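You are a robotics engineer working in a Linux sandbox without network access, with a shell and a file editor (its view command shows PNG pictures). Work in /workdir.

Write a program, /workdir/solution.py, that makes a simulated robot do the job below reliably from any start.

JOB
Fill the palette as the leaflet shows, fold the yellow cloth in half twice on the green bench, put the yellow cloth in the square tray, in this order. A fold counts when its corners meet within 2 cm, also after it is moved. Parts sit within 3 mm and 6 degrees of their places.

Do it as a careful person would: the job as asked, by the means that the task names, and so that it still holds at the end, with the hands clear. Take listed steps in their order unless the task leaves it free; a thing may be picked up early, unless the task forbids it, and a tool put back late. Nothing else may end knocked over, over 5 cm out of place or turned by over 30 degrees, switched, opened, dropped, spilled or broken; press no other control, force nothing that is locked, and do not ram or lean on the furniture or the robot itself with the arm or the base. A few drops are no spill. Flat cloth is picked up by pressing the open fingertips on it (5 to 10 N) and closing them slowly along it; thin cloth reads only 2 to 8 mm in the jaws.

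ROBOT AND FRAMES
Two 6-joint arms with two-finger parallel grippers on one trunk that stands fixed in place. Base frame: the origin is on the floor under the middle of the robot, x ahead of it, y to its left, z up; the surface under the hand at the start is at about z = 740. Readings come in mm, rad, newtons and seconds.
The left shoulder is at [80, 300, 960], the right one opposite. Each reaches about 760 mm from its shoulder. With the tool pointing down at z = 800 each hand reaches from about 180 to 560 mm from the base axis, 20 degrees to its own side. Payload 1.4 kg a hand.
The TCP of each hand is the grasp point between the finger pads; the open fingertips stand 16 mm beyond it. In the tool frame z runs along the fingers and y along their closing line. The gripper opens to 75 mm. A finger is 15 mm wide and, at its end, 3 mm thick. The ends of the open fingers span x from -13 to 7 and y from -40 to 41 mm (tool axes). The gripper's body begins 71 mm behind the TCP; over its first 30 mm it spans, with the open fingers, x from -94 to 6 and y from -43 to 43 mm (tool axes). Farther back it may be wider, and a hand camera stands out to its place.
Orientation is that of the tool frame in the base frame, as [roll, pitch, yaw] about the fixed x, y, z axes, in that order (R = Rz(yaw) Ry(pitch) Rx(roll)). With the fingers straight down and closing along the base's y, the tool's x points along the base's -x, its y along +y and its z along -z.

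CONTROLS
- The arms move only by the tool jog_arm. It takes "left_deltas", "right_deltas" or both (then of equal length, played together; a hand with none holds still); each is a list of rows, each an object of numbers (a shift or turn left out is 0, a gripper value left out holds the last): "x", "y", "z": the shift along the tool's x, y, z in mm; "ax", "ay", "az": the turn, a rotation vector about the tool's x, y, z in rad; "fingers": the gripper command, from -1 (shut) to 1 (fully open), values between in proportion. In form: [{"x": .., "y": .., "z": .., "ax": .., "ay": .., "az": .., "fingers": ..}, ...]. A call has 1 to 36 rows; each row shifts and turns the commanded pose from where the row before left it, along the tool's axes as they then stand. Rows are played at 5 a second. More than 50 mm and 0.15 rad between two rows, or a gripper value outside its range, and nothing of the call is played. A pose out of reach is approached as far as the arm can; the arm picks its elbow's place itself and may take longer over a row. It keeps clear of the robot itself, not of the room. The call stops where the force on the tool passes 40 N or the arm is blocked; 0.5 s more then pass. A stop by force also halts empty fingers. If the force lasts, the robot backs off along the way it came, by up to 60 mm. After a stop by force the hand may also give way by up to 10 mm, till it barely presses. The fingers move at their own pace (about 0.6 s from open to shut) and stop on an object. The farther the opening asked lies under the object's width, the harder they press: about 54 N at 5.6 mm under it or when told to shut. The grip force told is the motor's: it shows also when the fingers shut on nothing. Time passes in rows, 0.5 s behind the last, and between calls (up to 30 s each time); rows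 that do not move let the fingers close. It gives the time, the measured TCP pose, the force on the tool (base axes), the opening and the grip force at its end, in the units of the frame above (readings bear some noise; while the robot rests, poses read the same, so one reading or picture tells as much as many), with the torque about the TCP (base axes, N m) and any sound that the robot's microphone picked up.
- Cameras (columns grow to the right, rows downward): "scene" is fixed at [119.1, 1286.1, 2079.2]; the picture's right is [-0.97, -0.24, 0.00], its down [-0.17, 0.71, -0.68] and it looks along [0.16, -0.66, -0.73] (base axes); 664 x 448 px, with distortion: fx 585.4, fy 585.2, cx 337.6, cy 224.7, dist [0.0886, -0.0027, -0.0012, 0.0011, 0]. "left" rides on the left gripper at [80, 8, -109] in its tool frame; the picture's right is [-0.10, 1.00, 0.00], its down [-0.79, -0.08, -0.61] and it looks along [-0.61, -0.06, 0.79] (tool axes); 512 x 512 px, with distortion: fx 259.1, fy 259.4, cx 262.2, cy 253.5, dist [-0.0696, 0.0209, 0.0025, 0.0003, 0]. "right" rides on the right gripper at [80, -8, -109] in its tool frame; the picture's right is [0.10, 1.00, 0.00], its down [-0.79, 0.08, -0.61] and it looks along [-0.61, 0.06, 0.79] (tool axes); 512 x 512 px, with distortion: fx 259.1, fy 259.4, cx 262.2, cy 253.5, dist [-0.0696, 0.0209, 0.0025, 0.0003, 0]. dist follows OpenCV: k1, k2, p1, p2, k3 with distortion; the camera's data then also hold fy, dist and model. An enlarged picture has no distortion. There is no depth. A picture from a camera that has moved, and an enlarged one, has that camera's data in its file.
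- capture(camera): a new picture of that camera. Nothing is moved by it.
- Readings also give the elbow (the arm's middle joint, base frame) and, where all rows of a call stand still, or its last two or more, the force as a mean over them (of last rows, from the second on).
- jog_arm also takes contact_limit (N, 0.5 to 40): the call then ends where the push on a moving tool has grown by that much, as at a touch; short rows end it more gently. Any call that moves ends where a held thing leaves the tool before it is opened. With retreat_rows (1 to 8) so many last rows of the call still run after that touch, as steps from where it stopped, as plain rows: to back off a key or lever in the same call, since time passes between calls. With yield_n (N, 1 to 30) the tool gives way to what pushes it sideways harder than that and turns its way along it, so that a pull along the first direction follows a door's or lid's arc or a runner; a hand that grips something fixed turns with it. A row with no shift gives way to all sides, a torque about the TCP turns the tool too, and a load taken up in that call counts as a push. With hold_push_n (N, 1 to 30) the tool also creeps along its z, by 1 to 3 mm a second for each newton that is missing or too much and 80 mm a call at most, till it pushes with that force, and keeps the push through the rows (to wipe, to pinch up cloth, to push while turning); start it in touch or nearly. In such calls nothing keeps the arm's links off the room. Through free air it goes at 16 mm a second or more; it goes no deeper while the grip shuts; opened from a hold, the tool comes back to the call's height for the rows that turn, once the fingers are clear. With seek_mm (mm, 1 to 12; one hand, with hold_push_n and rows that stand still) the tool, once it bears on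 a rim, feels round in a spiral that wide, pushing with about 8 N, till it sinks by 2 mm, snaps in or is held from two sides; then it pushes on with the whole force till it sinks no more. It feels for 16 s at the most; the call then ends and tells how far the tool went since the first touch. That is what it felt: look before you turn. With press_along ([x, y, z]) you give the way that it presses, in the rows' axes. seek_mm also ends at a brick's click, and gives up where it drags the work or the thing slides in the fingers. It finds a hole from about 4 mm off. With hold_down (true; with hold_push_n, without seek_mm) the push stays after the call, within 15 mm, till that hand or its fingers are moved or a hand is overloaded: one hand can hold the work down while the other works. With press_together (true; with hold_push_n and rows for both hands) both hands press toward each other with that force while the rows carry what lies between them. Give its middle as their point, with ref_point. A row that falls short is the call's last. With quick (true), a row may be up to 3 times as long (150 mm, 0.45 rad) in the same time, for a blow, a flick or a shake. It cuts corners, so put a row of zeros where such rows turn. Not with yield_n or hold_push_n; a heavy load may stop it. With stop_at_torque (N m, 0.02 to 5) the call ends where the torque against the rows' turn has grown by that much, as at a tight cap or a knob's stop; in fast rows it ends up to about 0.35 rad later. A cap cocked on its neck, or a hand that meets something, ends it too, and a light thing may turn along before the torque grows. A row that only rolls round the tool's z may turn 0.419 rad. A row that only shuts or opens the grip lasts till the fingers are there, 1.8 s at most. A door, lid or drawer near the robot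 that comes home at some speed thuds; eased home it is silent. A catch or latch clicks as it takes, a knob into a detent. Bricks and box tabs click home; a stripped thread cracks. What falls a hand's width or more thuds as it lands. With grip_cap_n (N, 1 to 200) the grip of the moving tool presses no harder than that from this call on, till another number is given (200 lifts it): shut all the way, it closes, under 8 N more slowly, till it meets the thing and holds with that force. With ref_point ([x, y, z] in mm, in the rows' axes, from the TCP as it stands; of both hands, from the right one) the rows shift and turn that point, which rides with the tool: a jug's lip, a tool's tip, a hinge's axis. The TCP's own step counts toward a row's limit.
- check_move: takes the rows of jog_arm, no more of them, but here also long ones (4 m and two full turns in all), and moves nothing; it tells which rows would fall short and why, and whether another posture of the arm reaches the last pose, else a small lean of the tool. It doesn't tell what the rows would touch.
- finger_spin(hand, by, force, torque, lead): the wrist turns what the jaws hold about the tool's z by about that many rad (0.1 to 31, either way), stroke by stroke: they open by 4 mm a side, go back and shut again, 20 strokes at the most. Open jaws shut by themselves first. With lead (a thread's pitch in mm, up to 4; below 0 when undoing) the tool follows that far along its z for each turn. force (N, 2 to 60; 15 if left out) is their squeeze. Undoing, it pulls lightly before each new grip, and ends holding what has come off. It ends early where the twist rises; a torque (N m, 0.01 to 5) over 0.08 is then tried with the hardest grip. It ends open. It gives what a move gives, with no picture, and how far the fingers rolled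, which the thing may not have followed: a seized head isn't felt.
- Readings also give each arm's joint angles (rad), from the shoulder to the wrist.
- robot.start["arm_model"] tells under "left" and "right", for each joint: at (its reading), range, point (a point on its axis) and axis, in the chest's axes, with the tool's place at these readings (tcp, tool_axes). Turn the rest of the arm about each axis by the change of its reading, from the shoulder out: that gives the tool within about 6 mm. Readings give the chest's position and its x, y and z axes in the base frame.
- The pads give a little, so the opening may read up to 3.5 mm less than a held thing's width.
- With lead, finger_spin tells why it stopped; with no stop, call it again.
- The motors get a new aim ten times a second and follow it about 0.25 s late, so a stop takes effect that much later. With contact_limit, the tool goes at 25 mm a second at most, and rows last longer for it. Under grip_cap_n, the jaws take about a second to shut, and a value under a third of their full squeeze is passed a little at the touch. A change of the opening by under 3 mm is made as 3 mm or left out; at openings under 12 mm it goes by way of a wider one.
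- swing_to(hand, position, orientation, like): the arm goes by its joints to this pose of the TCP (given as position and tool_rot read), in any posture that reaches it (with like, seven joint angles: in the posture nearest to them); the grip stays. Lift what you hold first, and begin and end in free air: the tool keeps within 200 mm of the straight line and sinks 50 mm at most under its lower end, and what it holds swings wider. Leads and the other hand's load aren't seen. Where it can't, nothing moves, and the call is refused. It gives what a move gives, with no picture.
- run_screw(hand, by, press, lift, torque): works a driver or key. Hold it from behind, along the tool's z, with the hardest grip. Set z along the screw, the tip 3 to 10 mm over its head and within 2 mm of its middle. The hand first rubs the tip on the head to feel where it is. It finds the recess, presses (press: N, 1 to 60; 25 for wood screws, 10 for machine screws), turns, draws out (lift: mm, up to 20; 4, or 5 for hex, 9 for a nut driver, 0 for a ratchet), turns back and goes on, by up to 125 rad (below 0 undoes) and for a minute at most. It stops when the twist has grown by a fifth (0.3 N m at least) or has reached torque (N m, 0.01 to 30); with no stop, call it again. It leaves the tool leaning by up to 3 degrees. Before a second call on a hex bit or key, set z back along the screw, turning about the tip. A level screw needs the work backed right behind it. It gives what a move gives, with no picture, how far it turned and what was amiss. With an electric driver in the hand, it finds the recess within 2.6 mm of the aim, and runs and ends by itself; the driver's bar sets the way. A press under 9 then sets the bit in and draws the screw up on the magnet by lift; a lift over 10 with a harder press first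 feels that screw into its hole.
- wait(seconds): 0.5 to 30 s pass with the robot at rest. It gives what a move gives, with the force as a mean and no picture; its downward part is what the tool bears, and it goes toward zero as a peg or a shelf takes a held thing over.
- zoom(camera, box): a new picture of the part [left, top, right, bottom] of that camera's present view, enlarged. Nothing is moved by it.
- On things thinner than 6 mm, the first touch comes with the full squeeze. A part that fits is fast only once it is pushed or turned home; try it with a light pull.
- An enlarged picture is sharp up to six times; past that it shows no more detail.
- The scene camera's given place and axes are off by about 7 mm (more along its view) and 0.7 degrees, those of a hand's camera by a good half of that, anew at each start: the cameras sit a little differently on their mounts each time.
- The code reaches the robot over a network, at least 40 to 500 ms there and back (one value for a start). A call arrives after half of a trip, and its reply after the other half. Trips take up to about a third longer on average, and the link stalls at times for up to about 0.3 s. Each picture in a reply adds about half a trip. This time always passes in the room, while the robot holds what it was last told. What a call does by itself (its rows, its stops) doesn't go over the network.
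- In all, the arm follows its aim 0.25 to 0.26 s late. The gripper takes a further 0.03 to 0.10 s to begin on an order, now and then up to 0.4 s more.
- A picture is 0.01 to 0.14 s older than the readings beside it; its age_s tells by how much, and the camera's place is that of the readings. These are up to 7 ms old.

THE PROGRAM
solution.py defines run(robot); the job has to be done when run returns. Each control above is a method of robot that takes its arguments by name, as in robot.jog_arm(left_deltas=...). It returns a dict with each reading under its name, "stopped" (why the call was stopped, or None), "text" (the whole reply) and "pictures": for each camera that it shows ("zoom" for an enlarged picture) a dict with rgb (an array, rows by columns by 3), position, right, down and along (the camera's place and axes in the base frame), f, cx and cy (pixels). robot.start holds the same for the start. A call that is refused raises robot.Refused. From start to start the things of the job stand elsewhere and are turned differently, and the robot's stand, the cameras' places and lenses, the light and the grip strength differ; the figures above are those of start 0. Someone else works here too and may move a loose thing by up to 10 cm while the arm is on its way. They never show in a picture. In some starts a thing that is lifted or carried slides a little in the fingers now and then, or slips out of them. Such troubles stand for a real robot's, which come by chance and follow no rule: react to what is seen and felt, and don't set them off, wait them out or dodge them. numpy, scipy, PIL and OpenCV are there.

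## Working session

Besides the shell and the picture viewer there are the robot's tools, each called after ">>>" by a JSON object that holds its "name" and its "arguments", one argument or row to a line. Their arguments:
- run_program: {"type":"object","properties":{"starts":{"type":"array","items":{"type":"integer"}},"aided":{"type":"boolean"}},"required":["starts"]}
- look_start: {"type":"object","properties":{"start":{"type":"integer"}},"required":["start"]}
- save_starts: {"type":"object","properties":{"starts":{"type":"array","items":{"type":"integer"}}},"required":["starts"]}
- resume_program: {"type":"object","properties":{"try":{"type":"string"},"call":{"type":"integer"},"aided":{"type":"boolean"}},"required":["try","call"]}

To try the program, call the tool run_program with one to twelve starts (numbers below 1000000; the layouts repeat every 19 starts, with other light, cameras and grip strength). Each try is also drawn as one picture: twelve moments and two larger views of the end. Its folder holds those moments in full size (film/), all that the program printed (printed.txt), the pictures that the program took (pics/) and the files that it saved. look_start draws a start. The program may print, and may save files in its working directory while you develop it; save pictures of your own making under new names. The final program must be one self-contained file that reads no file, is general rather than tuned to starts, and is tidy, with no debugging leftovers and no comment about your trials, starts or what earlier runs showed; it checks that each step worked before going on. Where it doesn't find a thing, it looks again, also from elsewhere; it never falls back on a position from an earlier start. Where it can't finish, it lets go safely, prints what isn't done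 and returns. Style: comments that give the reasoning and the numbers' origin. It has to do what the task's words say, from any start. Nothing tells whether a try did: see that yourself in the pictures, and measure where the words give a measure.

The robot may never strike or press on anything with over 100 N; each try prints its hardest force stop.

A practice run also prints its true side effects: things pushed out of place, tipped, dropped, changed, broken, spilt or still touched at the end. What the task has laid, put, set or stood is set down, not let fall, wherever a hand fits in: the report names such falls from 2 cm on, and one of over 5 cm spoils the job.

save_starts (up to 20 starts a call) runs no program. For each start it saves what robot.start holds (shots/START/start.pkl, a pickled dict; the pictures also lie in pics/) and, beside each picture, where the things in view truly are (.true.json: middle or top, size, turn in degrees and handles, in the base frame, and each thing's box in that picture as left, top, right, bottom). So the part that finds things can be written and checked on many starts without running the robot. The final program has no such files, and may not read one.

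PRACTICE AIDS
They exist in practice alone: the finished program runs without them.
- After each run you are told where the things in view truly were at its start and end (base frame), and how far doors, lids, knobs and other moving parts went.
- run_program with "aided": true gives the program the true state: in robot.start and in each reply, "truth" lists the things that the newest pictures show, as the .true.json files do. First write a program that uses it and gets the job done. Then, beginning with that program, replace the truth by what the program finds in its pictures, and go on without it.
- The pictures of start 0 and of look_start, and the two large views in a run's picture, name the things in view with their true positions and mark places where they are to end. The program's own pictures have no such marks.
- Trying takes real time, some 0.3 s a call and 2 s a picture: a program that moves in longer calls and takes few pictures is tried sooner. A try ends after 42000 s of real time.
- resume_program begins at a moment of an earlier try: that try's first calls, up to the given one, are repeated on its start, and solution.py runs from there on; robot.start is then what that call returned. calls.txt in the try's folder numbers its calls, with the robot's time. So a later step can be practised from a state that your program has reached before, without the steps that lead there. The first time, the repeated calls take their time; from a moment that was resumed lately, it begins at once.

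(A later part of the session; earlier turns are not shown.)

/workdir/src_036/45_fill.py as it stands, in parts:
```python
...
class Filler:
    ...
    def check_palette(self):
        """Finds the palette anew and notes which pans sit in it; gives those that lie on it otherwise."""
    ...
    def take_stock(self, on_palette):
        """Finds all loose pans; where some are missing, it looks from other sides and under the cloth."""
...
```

View /workdir/v/a.png

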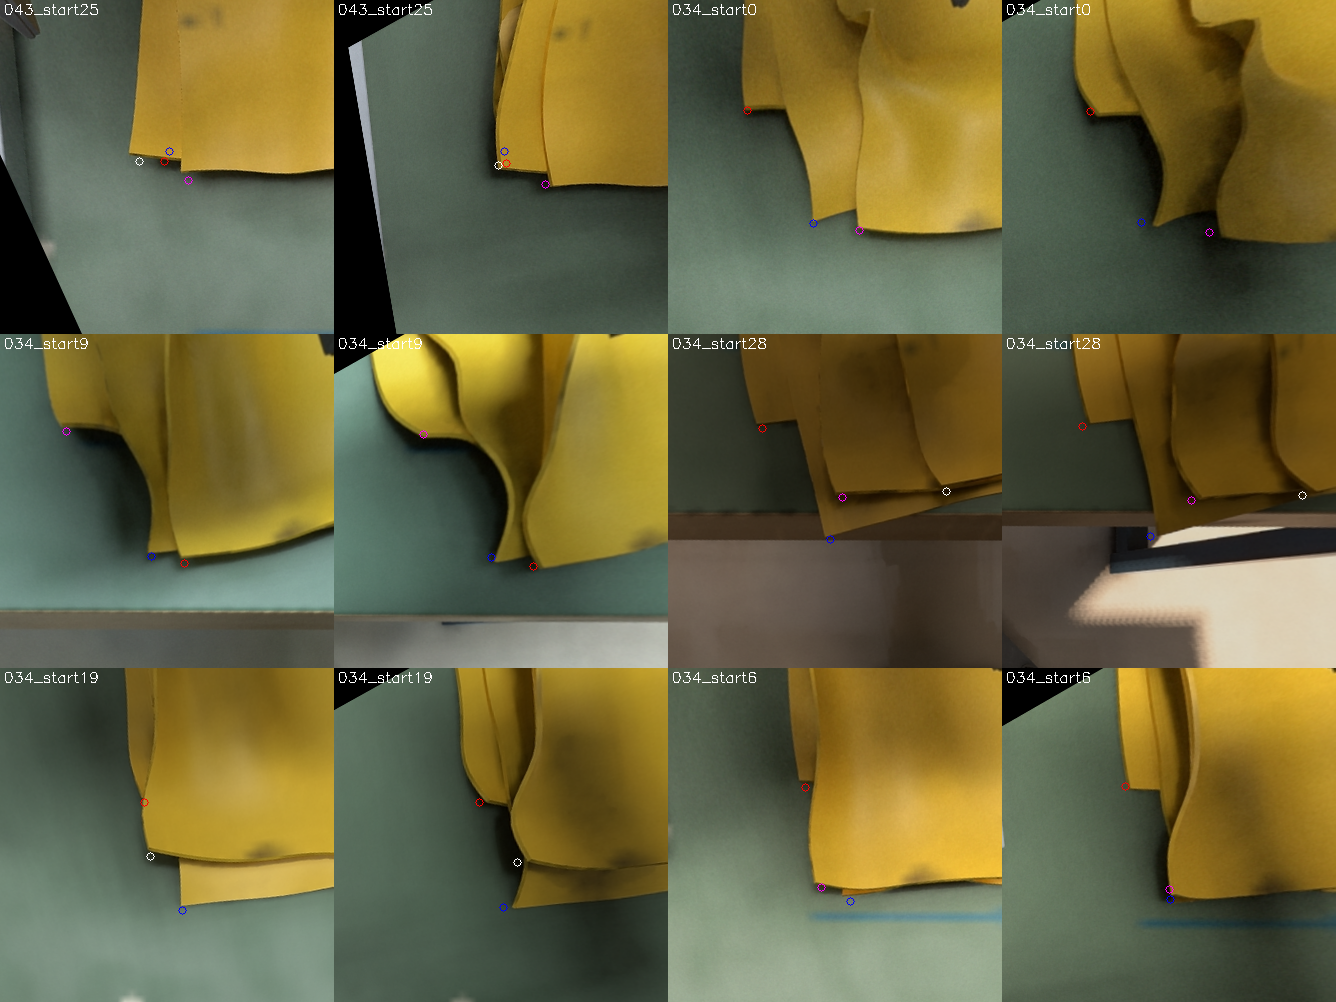

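```bash
cd /workdir; cp -r src src_043; grep -n "note(\|TAG\[\|pan_errs\|LOG\|report(\|own()\|TRUTH\|scene_at\|DEV_\|print(" src/[1-6]*.py | cut -c1-260; cat exp/names.py; cat exp/t5.py
```

```text
src/35_bench.py:213:    note('aside', arm.name, middle, by)
src/45_fill.py:163:            note('stock', len(self.loose), self.rig.robot.time, self.rig.robot.calls, *['\n   ' + s for s in pan_errs(self.loose)])
src/45_fill.py:241:            note('  down', corner, 'held', self.held[:3, 3], apply(inverse(goal), (arm.pose @ self.held)[:3, 3]), round(tips, 1), arm.force)
src/45_fill.py:274:        note('shift', pan.hue, pan.middle, 'to', spot, 'axis', axis, 'up', round(pan.pose[2, 2], 2), round(goal[2, 2], 2), 'lean', round(np.arccos(-(pan.pose @ grip)[2, 2] * .99999) / DEG), round(np.arccos(-(goal @ grip)[2, 2] * .99999) / DE
src/45_fill.py:296:        TAG[0] = colour; note('place', colour, pan.middle, 'axis', axis, 'lean', round(np.arccos(-grip[2, 2] * .99999) / DEG), 't', self.rig.robot.time, 'call', self.rig.robot.calls)
src/45_fill.py:306:                TAG[0] = 'stock'; self.take_stock(self.check_palette() if self.bench else [])
src/45_fill.py:310:                TAG[0] = 'check'; self.check_palette()
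src/45_fill.py:313:                note('TROUBLE check', self.seated)
src/45_fill.py:316:                note('TROUBLE', error, self.rig.robot.calls, len(LOG))
import sys,dis,builtins,types
src=open(sys.argv[1]).read(); code=compile(src,'x','exec'); stored=set(dir(builtins)); used={}
def walk(c,top):
    for i in dis.get_instructions(c):
        if i.opname in('STORE_NAME','STORE_GLOBAL'): stored.add(i.argval)
        if i.opname in('LOAD_GLOBAL','LOAD_NAME'): used.setdefault(i.argval,c.co_name)
    for k in c.co_consts:
        if isinstance(k,types.CodeType): walk(k,False)
walk(code,True); bad={n:f for n,f in used.items() if n not in stored}
print('UNDEFINED',bad) if bad else print('names ok')
"kinematic dry run of plan v4 with hand-to-hand clearance: t5.py RUN:START[:y[:turn]] ..."
import sys,os,re; sys.path.insert(0,'/workdir/exp'); from fake import *
from scipy.spatial import cKDTree
import itertools
def surf(P,n=7):
    P=np.array(P,float); out=[]
    from scipy.spatial import ConvexHull
    for t in ConvexHull(P).simplices:
        a,b,c=P[t]; m=int(max(np.linalg.norm(a-b),np.linalg.norm(a-c),np.linalg.norm(c-b))/n)+2
        out+=[a+(b-a)*i/m+(c-a)*j/m for i in range(m+1) for j in range(m+1-i)]
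    return np.unique(np.round(np.array(out)/4)*4,axis=0)
box=lambda x,y,z:list(itertools.product(x,y,z))
for arg in sys.argv[1:]:
    run_,n,*rest=arg.split(':'); n=int(n)
    os.makedirs(f'/tmp/f/099_start{n}',exist_ok=True); os.chdir(f'/tmp/f/099_start{n}'); os.system('rm -f *')
    G={}; exec(compile(open('/workdir/solution.py').read(),'solution.py','exec'),G); globals().update({k:v for k,v in G.items() if k not in('G','n')})
    fk=Fake(n,G); rig,pal=setup(fk); fk.rig=rig; LIMIT[:]=[1e5,100,1e5]; Lf,R=rig.arms
    BODY=np.vstack([surf(box((-94,10),(-43,43),(-68,-101))),surf(box((-95,10),(-52,52),(-101,-170))),surf(box((10,100),(-30,30),(-92,-135))),surf(box((-95,5),(-45,45),(-170,-280)))]); FP=np.vstack([surf(f) for f in FINGER])
    worst={}
    def watch():
        P=[apply(a.true_of(fk.T[a.name]),np.vstack([BODY]+[(FP+[0,fk.w[a.name]/2,0])*[1,s,1] for s in (-1,1)])) for a in rig.arms]
        w=norm(apply(fk.T['left'],-WRIST_TO_TCP)-apply(fk.T['right'],-WRIST_TO_TCP))
        d=cKDTree(P[0]).query(P[1],distance_upper_bound=99)[0].min() if w<400 else 99
        if d<int(os.environ.get('SHOW',0)):
            dd,ii=cKDTree(P[0]).query(P[1]); j=dd.argmin(); print('     ',rig.robot.calls,round(d),[(tips_of(a.true_of(fk.T[a.name])).round(),apply(inverse(a.true_of(fk.T[a.name])),p).round()) for a,p in zip(rig.arms,(P[0][ii[j]],P[1][j]))])
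        for k,v in (('gap',d),('wrist',w),('x',min(p[p[:,2]<850,0].min(initial=999) for p in P))):
            if v<worst.get(k,(1e9,))[0]: worst[k]=(round(min(v,999)),rig.robot.calls)
    fk.watch=watch
    L=pickle.load(open(f'/workdir/runs/{run_}_start{n}/log.pkl','rb'))
    def mk(l):
        a=getattr(rig,l['cam']); r,w=a.read,a.width; a.read=l['read']; a.width=l['width']; v=View(l['pic'],a); a.read,a.width=r,w; return v
    txt=open(f'/workdir/runs/{run_}_start{n}/notes.txt').read(); ns=list(map(int,re.findall(r' log (\d+) t',txt))); TRUTH.update(L[ns[0]-1]['truth'])
    F=Folder(rig,pal); B=Bench([mk(l) for l in L[:6]],pal)
    def attempt(name,f):
        t=fk.t; worst.clear()
        try: f(); print('  ',name,'ok',round(fk.t-t),worst)
        except Exception as e:
            print('  ',name,repr(e),[(x.name,x.lineno) for x in traceback.extract_tb(e.__traceback__)][2:])
    G['survey']=lambda *a:B; st=G['slide_tray']
    def st2(r,b,t,g): fk.shut=6; st(r,b,t,g); fk.shut=2; G['find_tray']=lambda v:g
    G['slide_tray']=st2
    attempt('room',F.make_room); print(n,F.place,F.tray_home[:3,3],F.tray[:3,3],round(F.bench.near),round(B.right_end),B.far[np.searchsorted(B.grid.low[1]+np.arange(len(B.far))*3,[-450,-350,-250,-100,0,100])])
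    if rest: F.place[1]=float(rest[0])
    turn=float(rest[1]) if len(rest)>1 else 0
    F.cloth=Cloth([mk(l) for l in L[ns[0]-4:ns[0]]])
    def true(C): TRUTH['yellow cloth']=dict(TRUTH['yellow cloth'],own_corners=np.array(C).tolist())
    sq=lambda m,hx,hy,a=0:np.array([m+rot_z(a)@[x*hx,y*hy,0] for x,y in ((-1,-1),(1,-1),(1,1),(-1,1))])
    G['outermost']=lambda v,p,*a:p
    if not rest:
        attempt('clear',lambda:dev_clear(F))
        fk.poly=np.array([at_height(p,740) for p in F.cloth.grid.place(max(cv2.findContours(F.cloth.mask.astype('u1'),0,2)[0],key=len)[:,0])])
        holds,way=F.pairs()[0]; g=F.grips_for(holds)
        Hold.moved_by=lambda s,v:np.zeros(3)
        attempt('take',lambda:F.take(g,holds)); attempt('lay',lambda:F.lay_out(F.hang(330),1)); attempt('lay-',lambda:F.lay_out(130,-1))
        fk.poly=sq(F.place-[15,0,0],152,152,.1); true(fk.poly[[3,0,1,2]]+[[0,0,0],[0,0,0],[0,0,9],[0,0,9]])
        def f1():
            F.cloth=see_cloth(rig,F.place); F.cloth.corner_near=lambda p,w:TrueCorner(p,F.place); h=F.near_edge(); F.take(F.grips_for(h),h); print(F.fold_once(F.hang(F.hem)))
        attempt('fold1',f1); os.system('grep -h -e pinch -e half -e tips notes.txt | cut -c1-150')
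    fk.poly=sq(at_height([F.hem+77+float(os.environ.get('DX',0)),F.place[1]],740),78,154,turn); true(fk.poly[[3,0,0,3]]); fk.shut=4; IDX[:]=[0,1,2,3]
    os.system('rm -f notes.txt')
    attempt('fold2',lambda:(see(F,F.place-[70,0,0]),F.fold_again()))
    fk.poly=sq(at_height([F.hem+77,F.place[1]+77],740),78,78,turn); fk.shut=8; true(fk.poly[[3,3,3,3]])
    os.system('grep -h PLOUGH notes.txt | cut -c1-70')
    if not rest: attempt('pat',lambda:(rig.move(R,above(R),parked(R)),views(F,Lf,stack()),press_at(F,stack(),42,20,np.array([0,1.,0]))))
    attempt('tray',lambda:(see(F,F.place+[-70,70,0]),F.put_in_tray()))
    attempt('home',lambda:st(rig,B,F.tray,F.tray_home))
```

```bash
cd /workdir; sed -n 175,317p src/45_fill.py; grep -n "^def \|^class " src/30_calib.py src/40_pans.py; sed -n '/^def calibrate/,$p' src/30_calib.py
```

```text
    def travel(self, T, **options):
        self.rig.move(self.arm, above(self.arm, CARRY), above(self.arm, CARRY, T), T, **options)

    def pick(self, pan, grip, width):
        rig, arm, T = self.rig, self.arm, pan.pose
        self.travel(shifted(T @ grip, pan.up * 24), opening=width + (10 if pan.upright else 24))
        for _ in range(3):
            T = self.sight(T, pan.hue is not None)
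            if T is None:
                raise Disturbed("a pan isn't where it was")
            # The picture tells the pan's place and heading better than its slope.
            T = pose(T[:3, 3], rot(pan.up * (rot_vector(T[:3, :3] @ pan.pose[:3, :3].T) @ pan.up)) @ pan.pose[:3, :3])
            if norm((T @ grip)[:3, 3] + pan.up * 24 - arm.pose[:3, 3]) < 7:
                break
            rig.move(arm, shifted(T @ grip, pan.up * 24))
        rig.move(arm, shifted(T @ grip, pan.up * 14), opening=width + 10)
        rig.settle({arm: shifted(T @ grip, pan.up * 14)}, 1.2, 2)
        rig.move(arm, T @ grip, step=7)
        rig.settle({arm: T @ grip}, 1.0, 2)
        held = inverse(arm.pose) @ T
        rig.fingers([arm], 0)
        if abs(arm.width - width + 1.5) > 3.5:  # the pads give by about 1.5 mm
            raise Disturbed("the jaws didn't close on a pan")
        self.held, self.origin = held, T
        self.loose.remove(pan)
        rig.move(arm, shifted(arm.pose, pan.up * 12), step=12)

    def set_down(self, goal):
        rig, arm = self.rig, self.arm
        self.travel(shifted(goal, UP * 8) @ inverse(self.held))
        rig.move(arm, goal @ inverse(self.held), step=4)
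        self.let_go(14)

    def let_go(self, more):
        self.held = None
        self.rig.fingers([self.arm], min(JAW, self.arm.width + 1.5 + more))
        self.rig.move(self.arm, above(self.arm, tips_of(self.arm.pose)[2] + 26, self.arm.pose), step=13)

    def insert(self, colour, goal):
        """The joints' friction leaves 1 mm of error, more than a well's play. So the pan goes in corner
        first, 2.5 mm clear of the walls, slides against them and is set straight there."""
        rig, arm = self.rig, self.arm

        def tool(corner, slope, outward, height):
            pivot = at_height(corner * PAN[:2] / 2, -PAN[2])
            turn = rot(slope * np.array([-corner[1], corner[0], 0]))
            return goal @ pose(pivot + at_height(corner * outward, height), turn) @ pose(-pivot) @ inverse(self.held)

        for attempt in range(4):
            self.travel(shifted(goal, UP * (WELL_DEPTH + 13)) @ inverse(self.held))
            T = self.sight(arm.pose @ self.held, span=60)
            if T is None:
                raise Disturbed("the pan doesn't show in the fingers")
            self.held, goal = inverse(arm.pose) @ T, nearest_twin(self.sight_seat(colour, T), goal)
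            leant = {tuple(corner): tool(corner, SLOPE, 2, 0) for corner in CORNERS}
            corners = [corner for corner, T in leant.items() if hand_is_clear(arm, T, BENCH, 0.0, arm.width)] or leant
            corner = np.array(sorted(corners, key=lambda corner: -arm.slack(leant[corner]))[attempt % len(corners)])
            start = tool(corner, SLOPE, -2.5, WELL_DEPTH + 3)
            rig.move(arm, start, step=10)
            rig.settle({arm: start}, 0.9, 2)
            stages = [(SLOPE, -2.5, WELL_DEPTH - 4), (SLOPE, 2, WELL_DEPTH - 4.5), (SLOPE / 2, 2, WELL_DEPTH - 5.5), (0, 1.5, 0), (0, 0, -2.5)]
            rig.play({arm: [tool(corner, *stage) for stage in stages]}, step=2.5, loaded=True)
            # Fingertips that hold the pan low meet the palette first; the pan then drops the rest.
            short = (arm.pose @ self.held)[2, 3] - goal[2, 3]
            tips = apply(arm.pose, finger_points(arm.width))[:, 2].min() - (goal[2, 3] - PAN[2] + WELL_DEPTH)
            note('  down', corner, 'held', self.held[:3, 3], apply(inverse(goal), (arm.pose @ self.held)[:3, 3]), round(tips, 1), arm.force)
            if short < 4 or (tips < 1.5 and short < 6):
                break
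        else:
            raise Disturbed("a pan doesn't go into its well")
        self.let_go(5)
        T = self.sight(goal)
        if T is None or not sits(T, self.sight_seat(colour, T)):
            raise Disturbed("a pan doesn't sit in its well")
        self.seated.append(colour)

    def recover(self):
        """Frees the hand: a pan that is still in it goes back to where it was."""
        if self.held is not None and self.arm.width > 12:
            try:
                self.set_down(self.origin)
            except Disturbed:
                pass
        self.let_go(10)

    # ---- the steps

    def shift(self, pan):
        """Sets a pan down where it is easy to reach, and turns its paint up if it can."""
        spot = self.free_spot(pan)
        if pan.upright and norm(pan.middle - spot) < 25:
            raise Disturbed("the hand can't get at a well")
        move = self.best_move(pan, lambda axis: self.resting_goals(pan, axis, spot), False)
        if move is None:
            if self.bench.grid.sample(self.bench.to_cloth, pan.middle[None])[0] < 45:
                self.uncover()
            raise Disturbed("the hand can't get at a pan")
        grip, axis, goal = move
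        note('shift', pan.hue, pan.middle, 'to', spot, 'axis', axis, 'up', round(pan.pose[2, 2], 2), round(goal[2, 2], 2), 'lean', round(np.arccos(-(pan.pose @ grip)[2, 2] * .99999) / DEG), round(np.arccos(-(goal @ grip)[2, 2] * .99999) / DEG), 'call', self.rig.robot.calls)
        self.pick(pan, grip, PAN[axis])
        self.set_down(goal)
        self.loose += pans_at(self.rig, self.bench, spot + UP * 20, self.loose)

    def advance(self):
        """Puts the next pan into its well, or does what has to be done for that."""
        colour = next(colour for colour in STEPS if colour not in self.seated)
        pans = sorted((pan for pan in self.loose if pan.hue == hue_of(colour)), key=lambda pan: -pan.shade)
        # Orange is about 1.1 times as bright as the rim beside it, brown 0.65 times.
        if colour == "orange" and len(pans) == 1 and pans[0].shade < 0.85 and "brown" not in self.seated:
            pans = []
        pans = pans or [pan for pan in self.loose if pan.hue is None]
        if not pans:
            raise Disturbed(f"the {colour} pan is missing")
        pan, goal = pans[0], seat(self.palette, colour)
        # Between the rows of wells the fingers have 26 mm, between neighbours in a row only 8.
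        seats = lambda axis: [(0.3 * (axis == 0), goal @ pose(R=rot_z(turn))) for turn in (0, np.pi)]
        move = self.best_move(pan, seats, True) if pan.upright else None
        if move is None:
            return self.shift(pan)
        grip, axis, goal = move
        TAG[0] = colour; note('place', colour, pan.middle, 'axis', axis, 'lean', round(np.arccos(-grip[2, 2] * .99999) / DEG), 't', self.rig.robot.time, 'call', self.rig.robot.calls)
        self.pick(pan, grip, PAN[axis])
        self.insert(colour, goal)

    def fill(self):
        trouble = None
        for attempt in range(7):
            try:
                if attempt:
                    self.recover()
                TAG[0] = 'stock'; self.take_stock(self.check_palette() if self.bench else [])
                for _ in range(2 * len(STEPS)):
                    if len(self.seated) < len(STEPS):
                        self.advance()
                TAG[0] = 'check'; self.check_palette()
                if len(self.seated) == len(STEPS):
                    return
                note('TROUBLE check', self.seated)
            except Disturbed as error:
                trouble = error
                note('TROUBLE', error, self.rig.robot.calls, len(LOG))
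        raise GiveUp(str(trouble))
src/30_calib.py:15:def box_points(size):
src/30_calib.py:20:def match_shape(image, grid, shape, reach, yaws):
src/30_calib.py:34:def within(x, y, half, middle=(0, 0)):
src/30_calib.py:38:def fit_palette(view, guess, filled=(), hidden=None, rough=False):
src/30_calib.py:62:def search_palette(view, filled=(), near=None):
src/30_calib.py:82:def fingertips(views):
src/30_calib.py:106:def hand_is_clear(arm, T, floor, margin=0.08, opening=JAW):
src/30_calib.py:116:def camera_on(arm, R, target, distance, ray=(0.0, -0.42)):
src/30_calib.py:121:def calibration_poses(arm, palette, count):
src/30_calib.py:158:def moved_palette(palette, change):
src/30_calib.py:162:def sighting_miss(arm, read, palette, seen_as):
src/30_calib.py:168:def lying_flat(T, z):
src/30_calib.py:172:def adjust(arms, sightings, tips):
src/30_calib.py:195:def parked(arm):
src/30_calib.py:200:def first_sighting(rig):
src/30_calib.py:211:def balance_white(arm, sightings):
src/30_calib.py:220:def calibrate(rig):
src/40_pans.py:20:class Pan:
src/40_pans.py:35:def hue_of(colour):
src/40_pans.py:39:def paint_masks(view):
src/40_pans.py:52:def hull_points(contour):
src/40_pans.py:60:def paint_edge(view, contour, reach):
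src/40_pans.py:70:def outline_misses(view, T, model, outline):
src/40_pans.py:78:def fit_outline(view, guess, model, outline, free=range(6)):
src/40_pans.py:95:def paint_pose(view, outline):
src/40_pans.py:117:def faces_camera(view, T):
src/40_pans.py:121:def pans_in(view, near=None, within=np.inf):
src/40_pans.py:149:def follow_paint(view, T):
src/40_pans.py:158:def white_shell(view, near, others):
src/40_pans.py:187:def seat(palette, colour):
src/40_pans.py:192:def pan_spots(bench, arm):
src/40_pans.py:203:def pans_at(rig, bench, spot, known, first=0.0):
src/40_pans.py:219:def loose_pans(rig, bench, count, turn):
def calibrate(rig):
    """Learns the true poses of both hands and their cameras from pictures of the palette; gives its pose."""
    for _ in range(3):
        rig.move(rig.right, parked(rig.right))
        sightings, views, tips = [first_sighting(rig)], [], {}
        palette = adjust(rig.arms, sightings, tips)
        for arm in rig.arms:
            for T in calibration_poses(arm, palette, 7):
                rig.play({arm: [T]})
                views.append(rig.look(arm))
                seen_as = search_palette(views[-1], near=palette)
                if seen_as is not None:
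                    sightings.append((views[-1], seen_as))
                    palette = adjust(rig.arms, sightings, tips)
            tips[arm] = fingertips([view for view in views if view.arm is arm])
            rig.move(arm, parked(arm))
        # The early pictures were read with the errors unknown; now they are read again.
        sightings = [(view, fit_palette(view, palette, rough=True)) for view in views]
        sightings = [(view, seen_as) for view, seen_as in sightings if seen_as is not None]
        if min(sum(view.arm is arm for view, _ in sightings) for arm in rig.arms) >= 5:
            palette = adjust(rig.arms, sightings, tips)
            # Misses of twice the joints' play mean that the palette was moved meanwhile.
            if np.std([sighting_miss(view.arm, view.read, palette, seen_as) for view, seen_as in sightings]) < 2:
                for arm in rig.arms:
                    balance_white(arm, sightings)
                return palette
    raise GiveUp("the pictures of the palette don't agree")
```

```bash
cd /workdir; grep -h "area" runs/03[3-6]_start*/notes.txt | awk '{print $2}' | head -0; for f in runs/029_start* runs/033_start*; do grep -m1 " area" $f/notes.txt | cut -c1-60; done | sort | uniq | tail -4; sed -n 195,199p src/30_calib.py; cat exp/fake.py | head -70
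python3 - <<'E'
import re
p='/workdir/src/45_fill.py'; s=open(p).read()
s=s.replace("                TAG[0] = 'stock'; self.take_stock(","                TAG[0] = 'stock'\n                self.take_stock(")
s=s.replace("                TAG[0] = 'check'; self.check_palette()","                TAG[0] = 'check'\n                self.check_palette()")
s='\n'.join(l+'  #dev' if re.match(r'\s*(note\(|TAG\[)',l) else l for l in s.split('\n')); open(p,'w').write(s)
p='/workdir/src/35_bench.py'; s=open(p).read()
s='\n'.join(l+'  #dev' if re.match(r'\s*(note\(|TAG\[)',l) else l for l in s.split('\n')); open(p,'w').write(s)
E
grep -c '#dev' src/*.py; ls src
```

```text
  area 0.29 True [145.8 254.1 145.8 254.1] call 67 log 16 t 
  area 0.29 True [254.6 148.5 254.6 148.5] call 64 log 16 t 
  area 0.29 True [257.2 149.7 257.2 149.7] call 47 log 16 t 
  area 0.29 True [257.3 149.8 257.3 149.8] call 65 log 16 t 
def parked(arm):
    """A pose out to the arm's own side, where it is in no picture's and no move's way."""
    return pose([230, arm.side * 520, 1000], hand_down(arm.side * 0.6))


"kinematic stand-in for the robot, with a drawn flat cloth; catches crashes and reach problems offline"
import sys,os,pickle,numpy as np,cv2
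from scipy.spatial.transform import Rotation
class Refused(Exception): pass
class Fake:
    Refused=Refused
    def __init__(s,n,G):
        s.G=G; s.start=pickle.load(open(f'/workdir/shots/{n}/start.pkl','rb')); s.t=0; s.T={}; s.w={}; s.mount={}; s.poly=None; s.shut=2.0; s.rig=None
        for a in ('left','right'):
            s.T[a]=G['pose'](s.start[a+'_position'],Rotation.from_euler('xyz',s.start[a+'_tool_rot']).as_matrix()); s.w[a]=75.
            s.mount[a]=G['inverse'](s.T[a])@G['camera_pose'](s.start['pictures'][a])
    def reply(s):
        r=dict(time=s.t,stopped=None,text='',pictures={})
        for a in s.T:
            r[a+'_position']=s.T[a][:3,3].round(1).tolist(); r[a+'_tool_rot']=Rotation.from_matrix(s.T[a][:3,:3]).as_euler('xyz').tolist(); r[a+'_gripper_width']=s.w[a]; r[a+'_ft_force']=[0,0,0]
        return r
    def wait(s,seconds): s.t+=seconds; return s.reply()
    def jog_arm(s,left_deltas=None,right_deltas=None,**k):
        G=s.G
        if left_deltas and right_deltas: assert len(left_deltas)==len(right_deltas)
        for i in range(len(left_deltas or right_deltas)):
            if i and getattr(s,'watch',None): s.watch()
            for a,r in [(a,rows[i]) for a,rows in (('left',left_deltas),('right',right_deltas)) if rows]:
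                p=[r.get(c,0) for c in 'xyz']; v=[r.get('a'+c,0) for c in 'xyz']; q=3 if k.get('quick') else 1; assert np.linalg.norm(p)<=50*q and np.linalg.norm(v)<=.15*q
                s.T[a]=s.T[a]@G['pose'](p,G['rot'](v))
                if 'fingers' in r: s.w[a]=max(s.shut,(r['fingers']+1)/2*75)
        s.t+=0.2*len(left_deltas or right_deltas)+.9; return s.reply()
    def capture(s,camera):
        G=s.G; p=dict(s.start['pictures'][camera]); 
        if camera!='scene':
            C=s.T[camera]@s.mount[camera]; p.update(position=C[:3,3],right=C[:3,0],down=C[:3,1],along=C[:3,2])
            arm=getattr(s.rig,camera); img=np.zeros((512,512,3),'u1'); img[:]=np.array([130,150,125])/arm.white_balance
            if s.poly is not None:
                P=np.vstack([np.linspace(a,b,30) for a,b in zip(s.poly,np.roll(s.poly,-1,0))]); loc=G['apply'](G['inverse'](arm.true_of(s.T[camera])@arm.mount),P)
                cv2.fillPoly(img,[arm.lens.pixels(loc).clip(-3000,3000).round().astype('i4')],[int(x) for x in (np.array([220,180,40])/arm.white_balance).clip(0,255)])
            p['rgb']=img
        s.t+=.3; return dict(pictures={camera:p},stopped=None,text='')
    def zoom(s,camera,box):
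        p=s.capture(camera)['pictures'][camera]; return dict(pictures={'zoom':p},stopped=None,text='')
src/10_base.py:0
src/20_view.py:0
src/30_calib.py:0
src/35_bench.py:1
src/40_pans.py:0
src/45_fill.py:8
src/50_tray.py:0
src/60_clothsee.py:0
src/70_fold.py:0
10_base.py
20_view.py
30_calib.py
35_bench.py
40_pans.py
45_fill.py
50_tray.py
60_clothsee.py
70_fold.py
```

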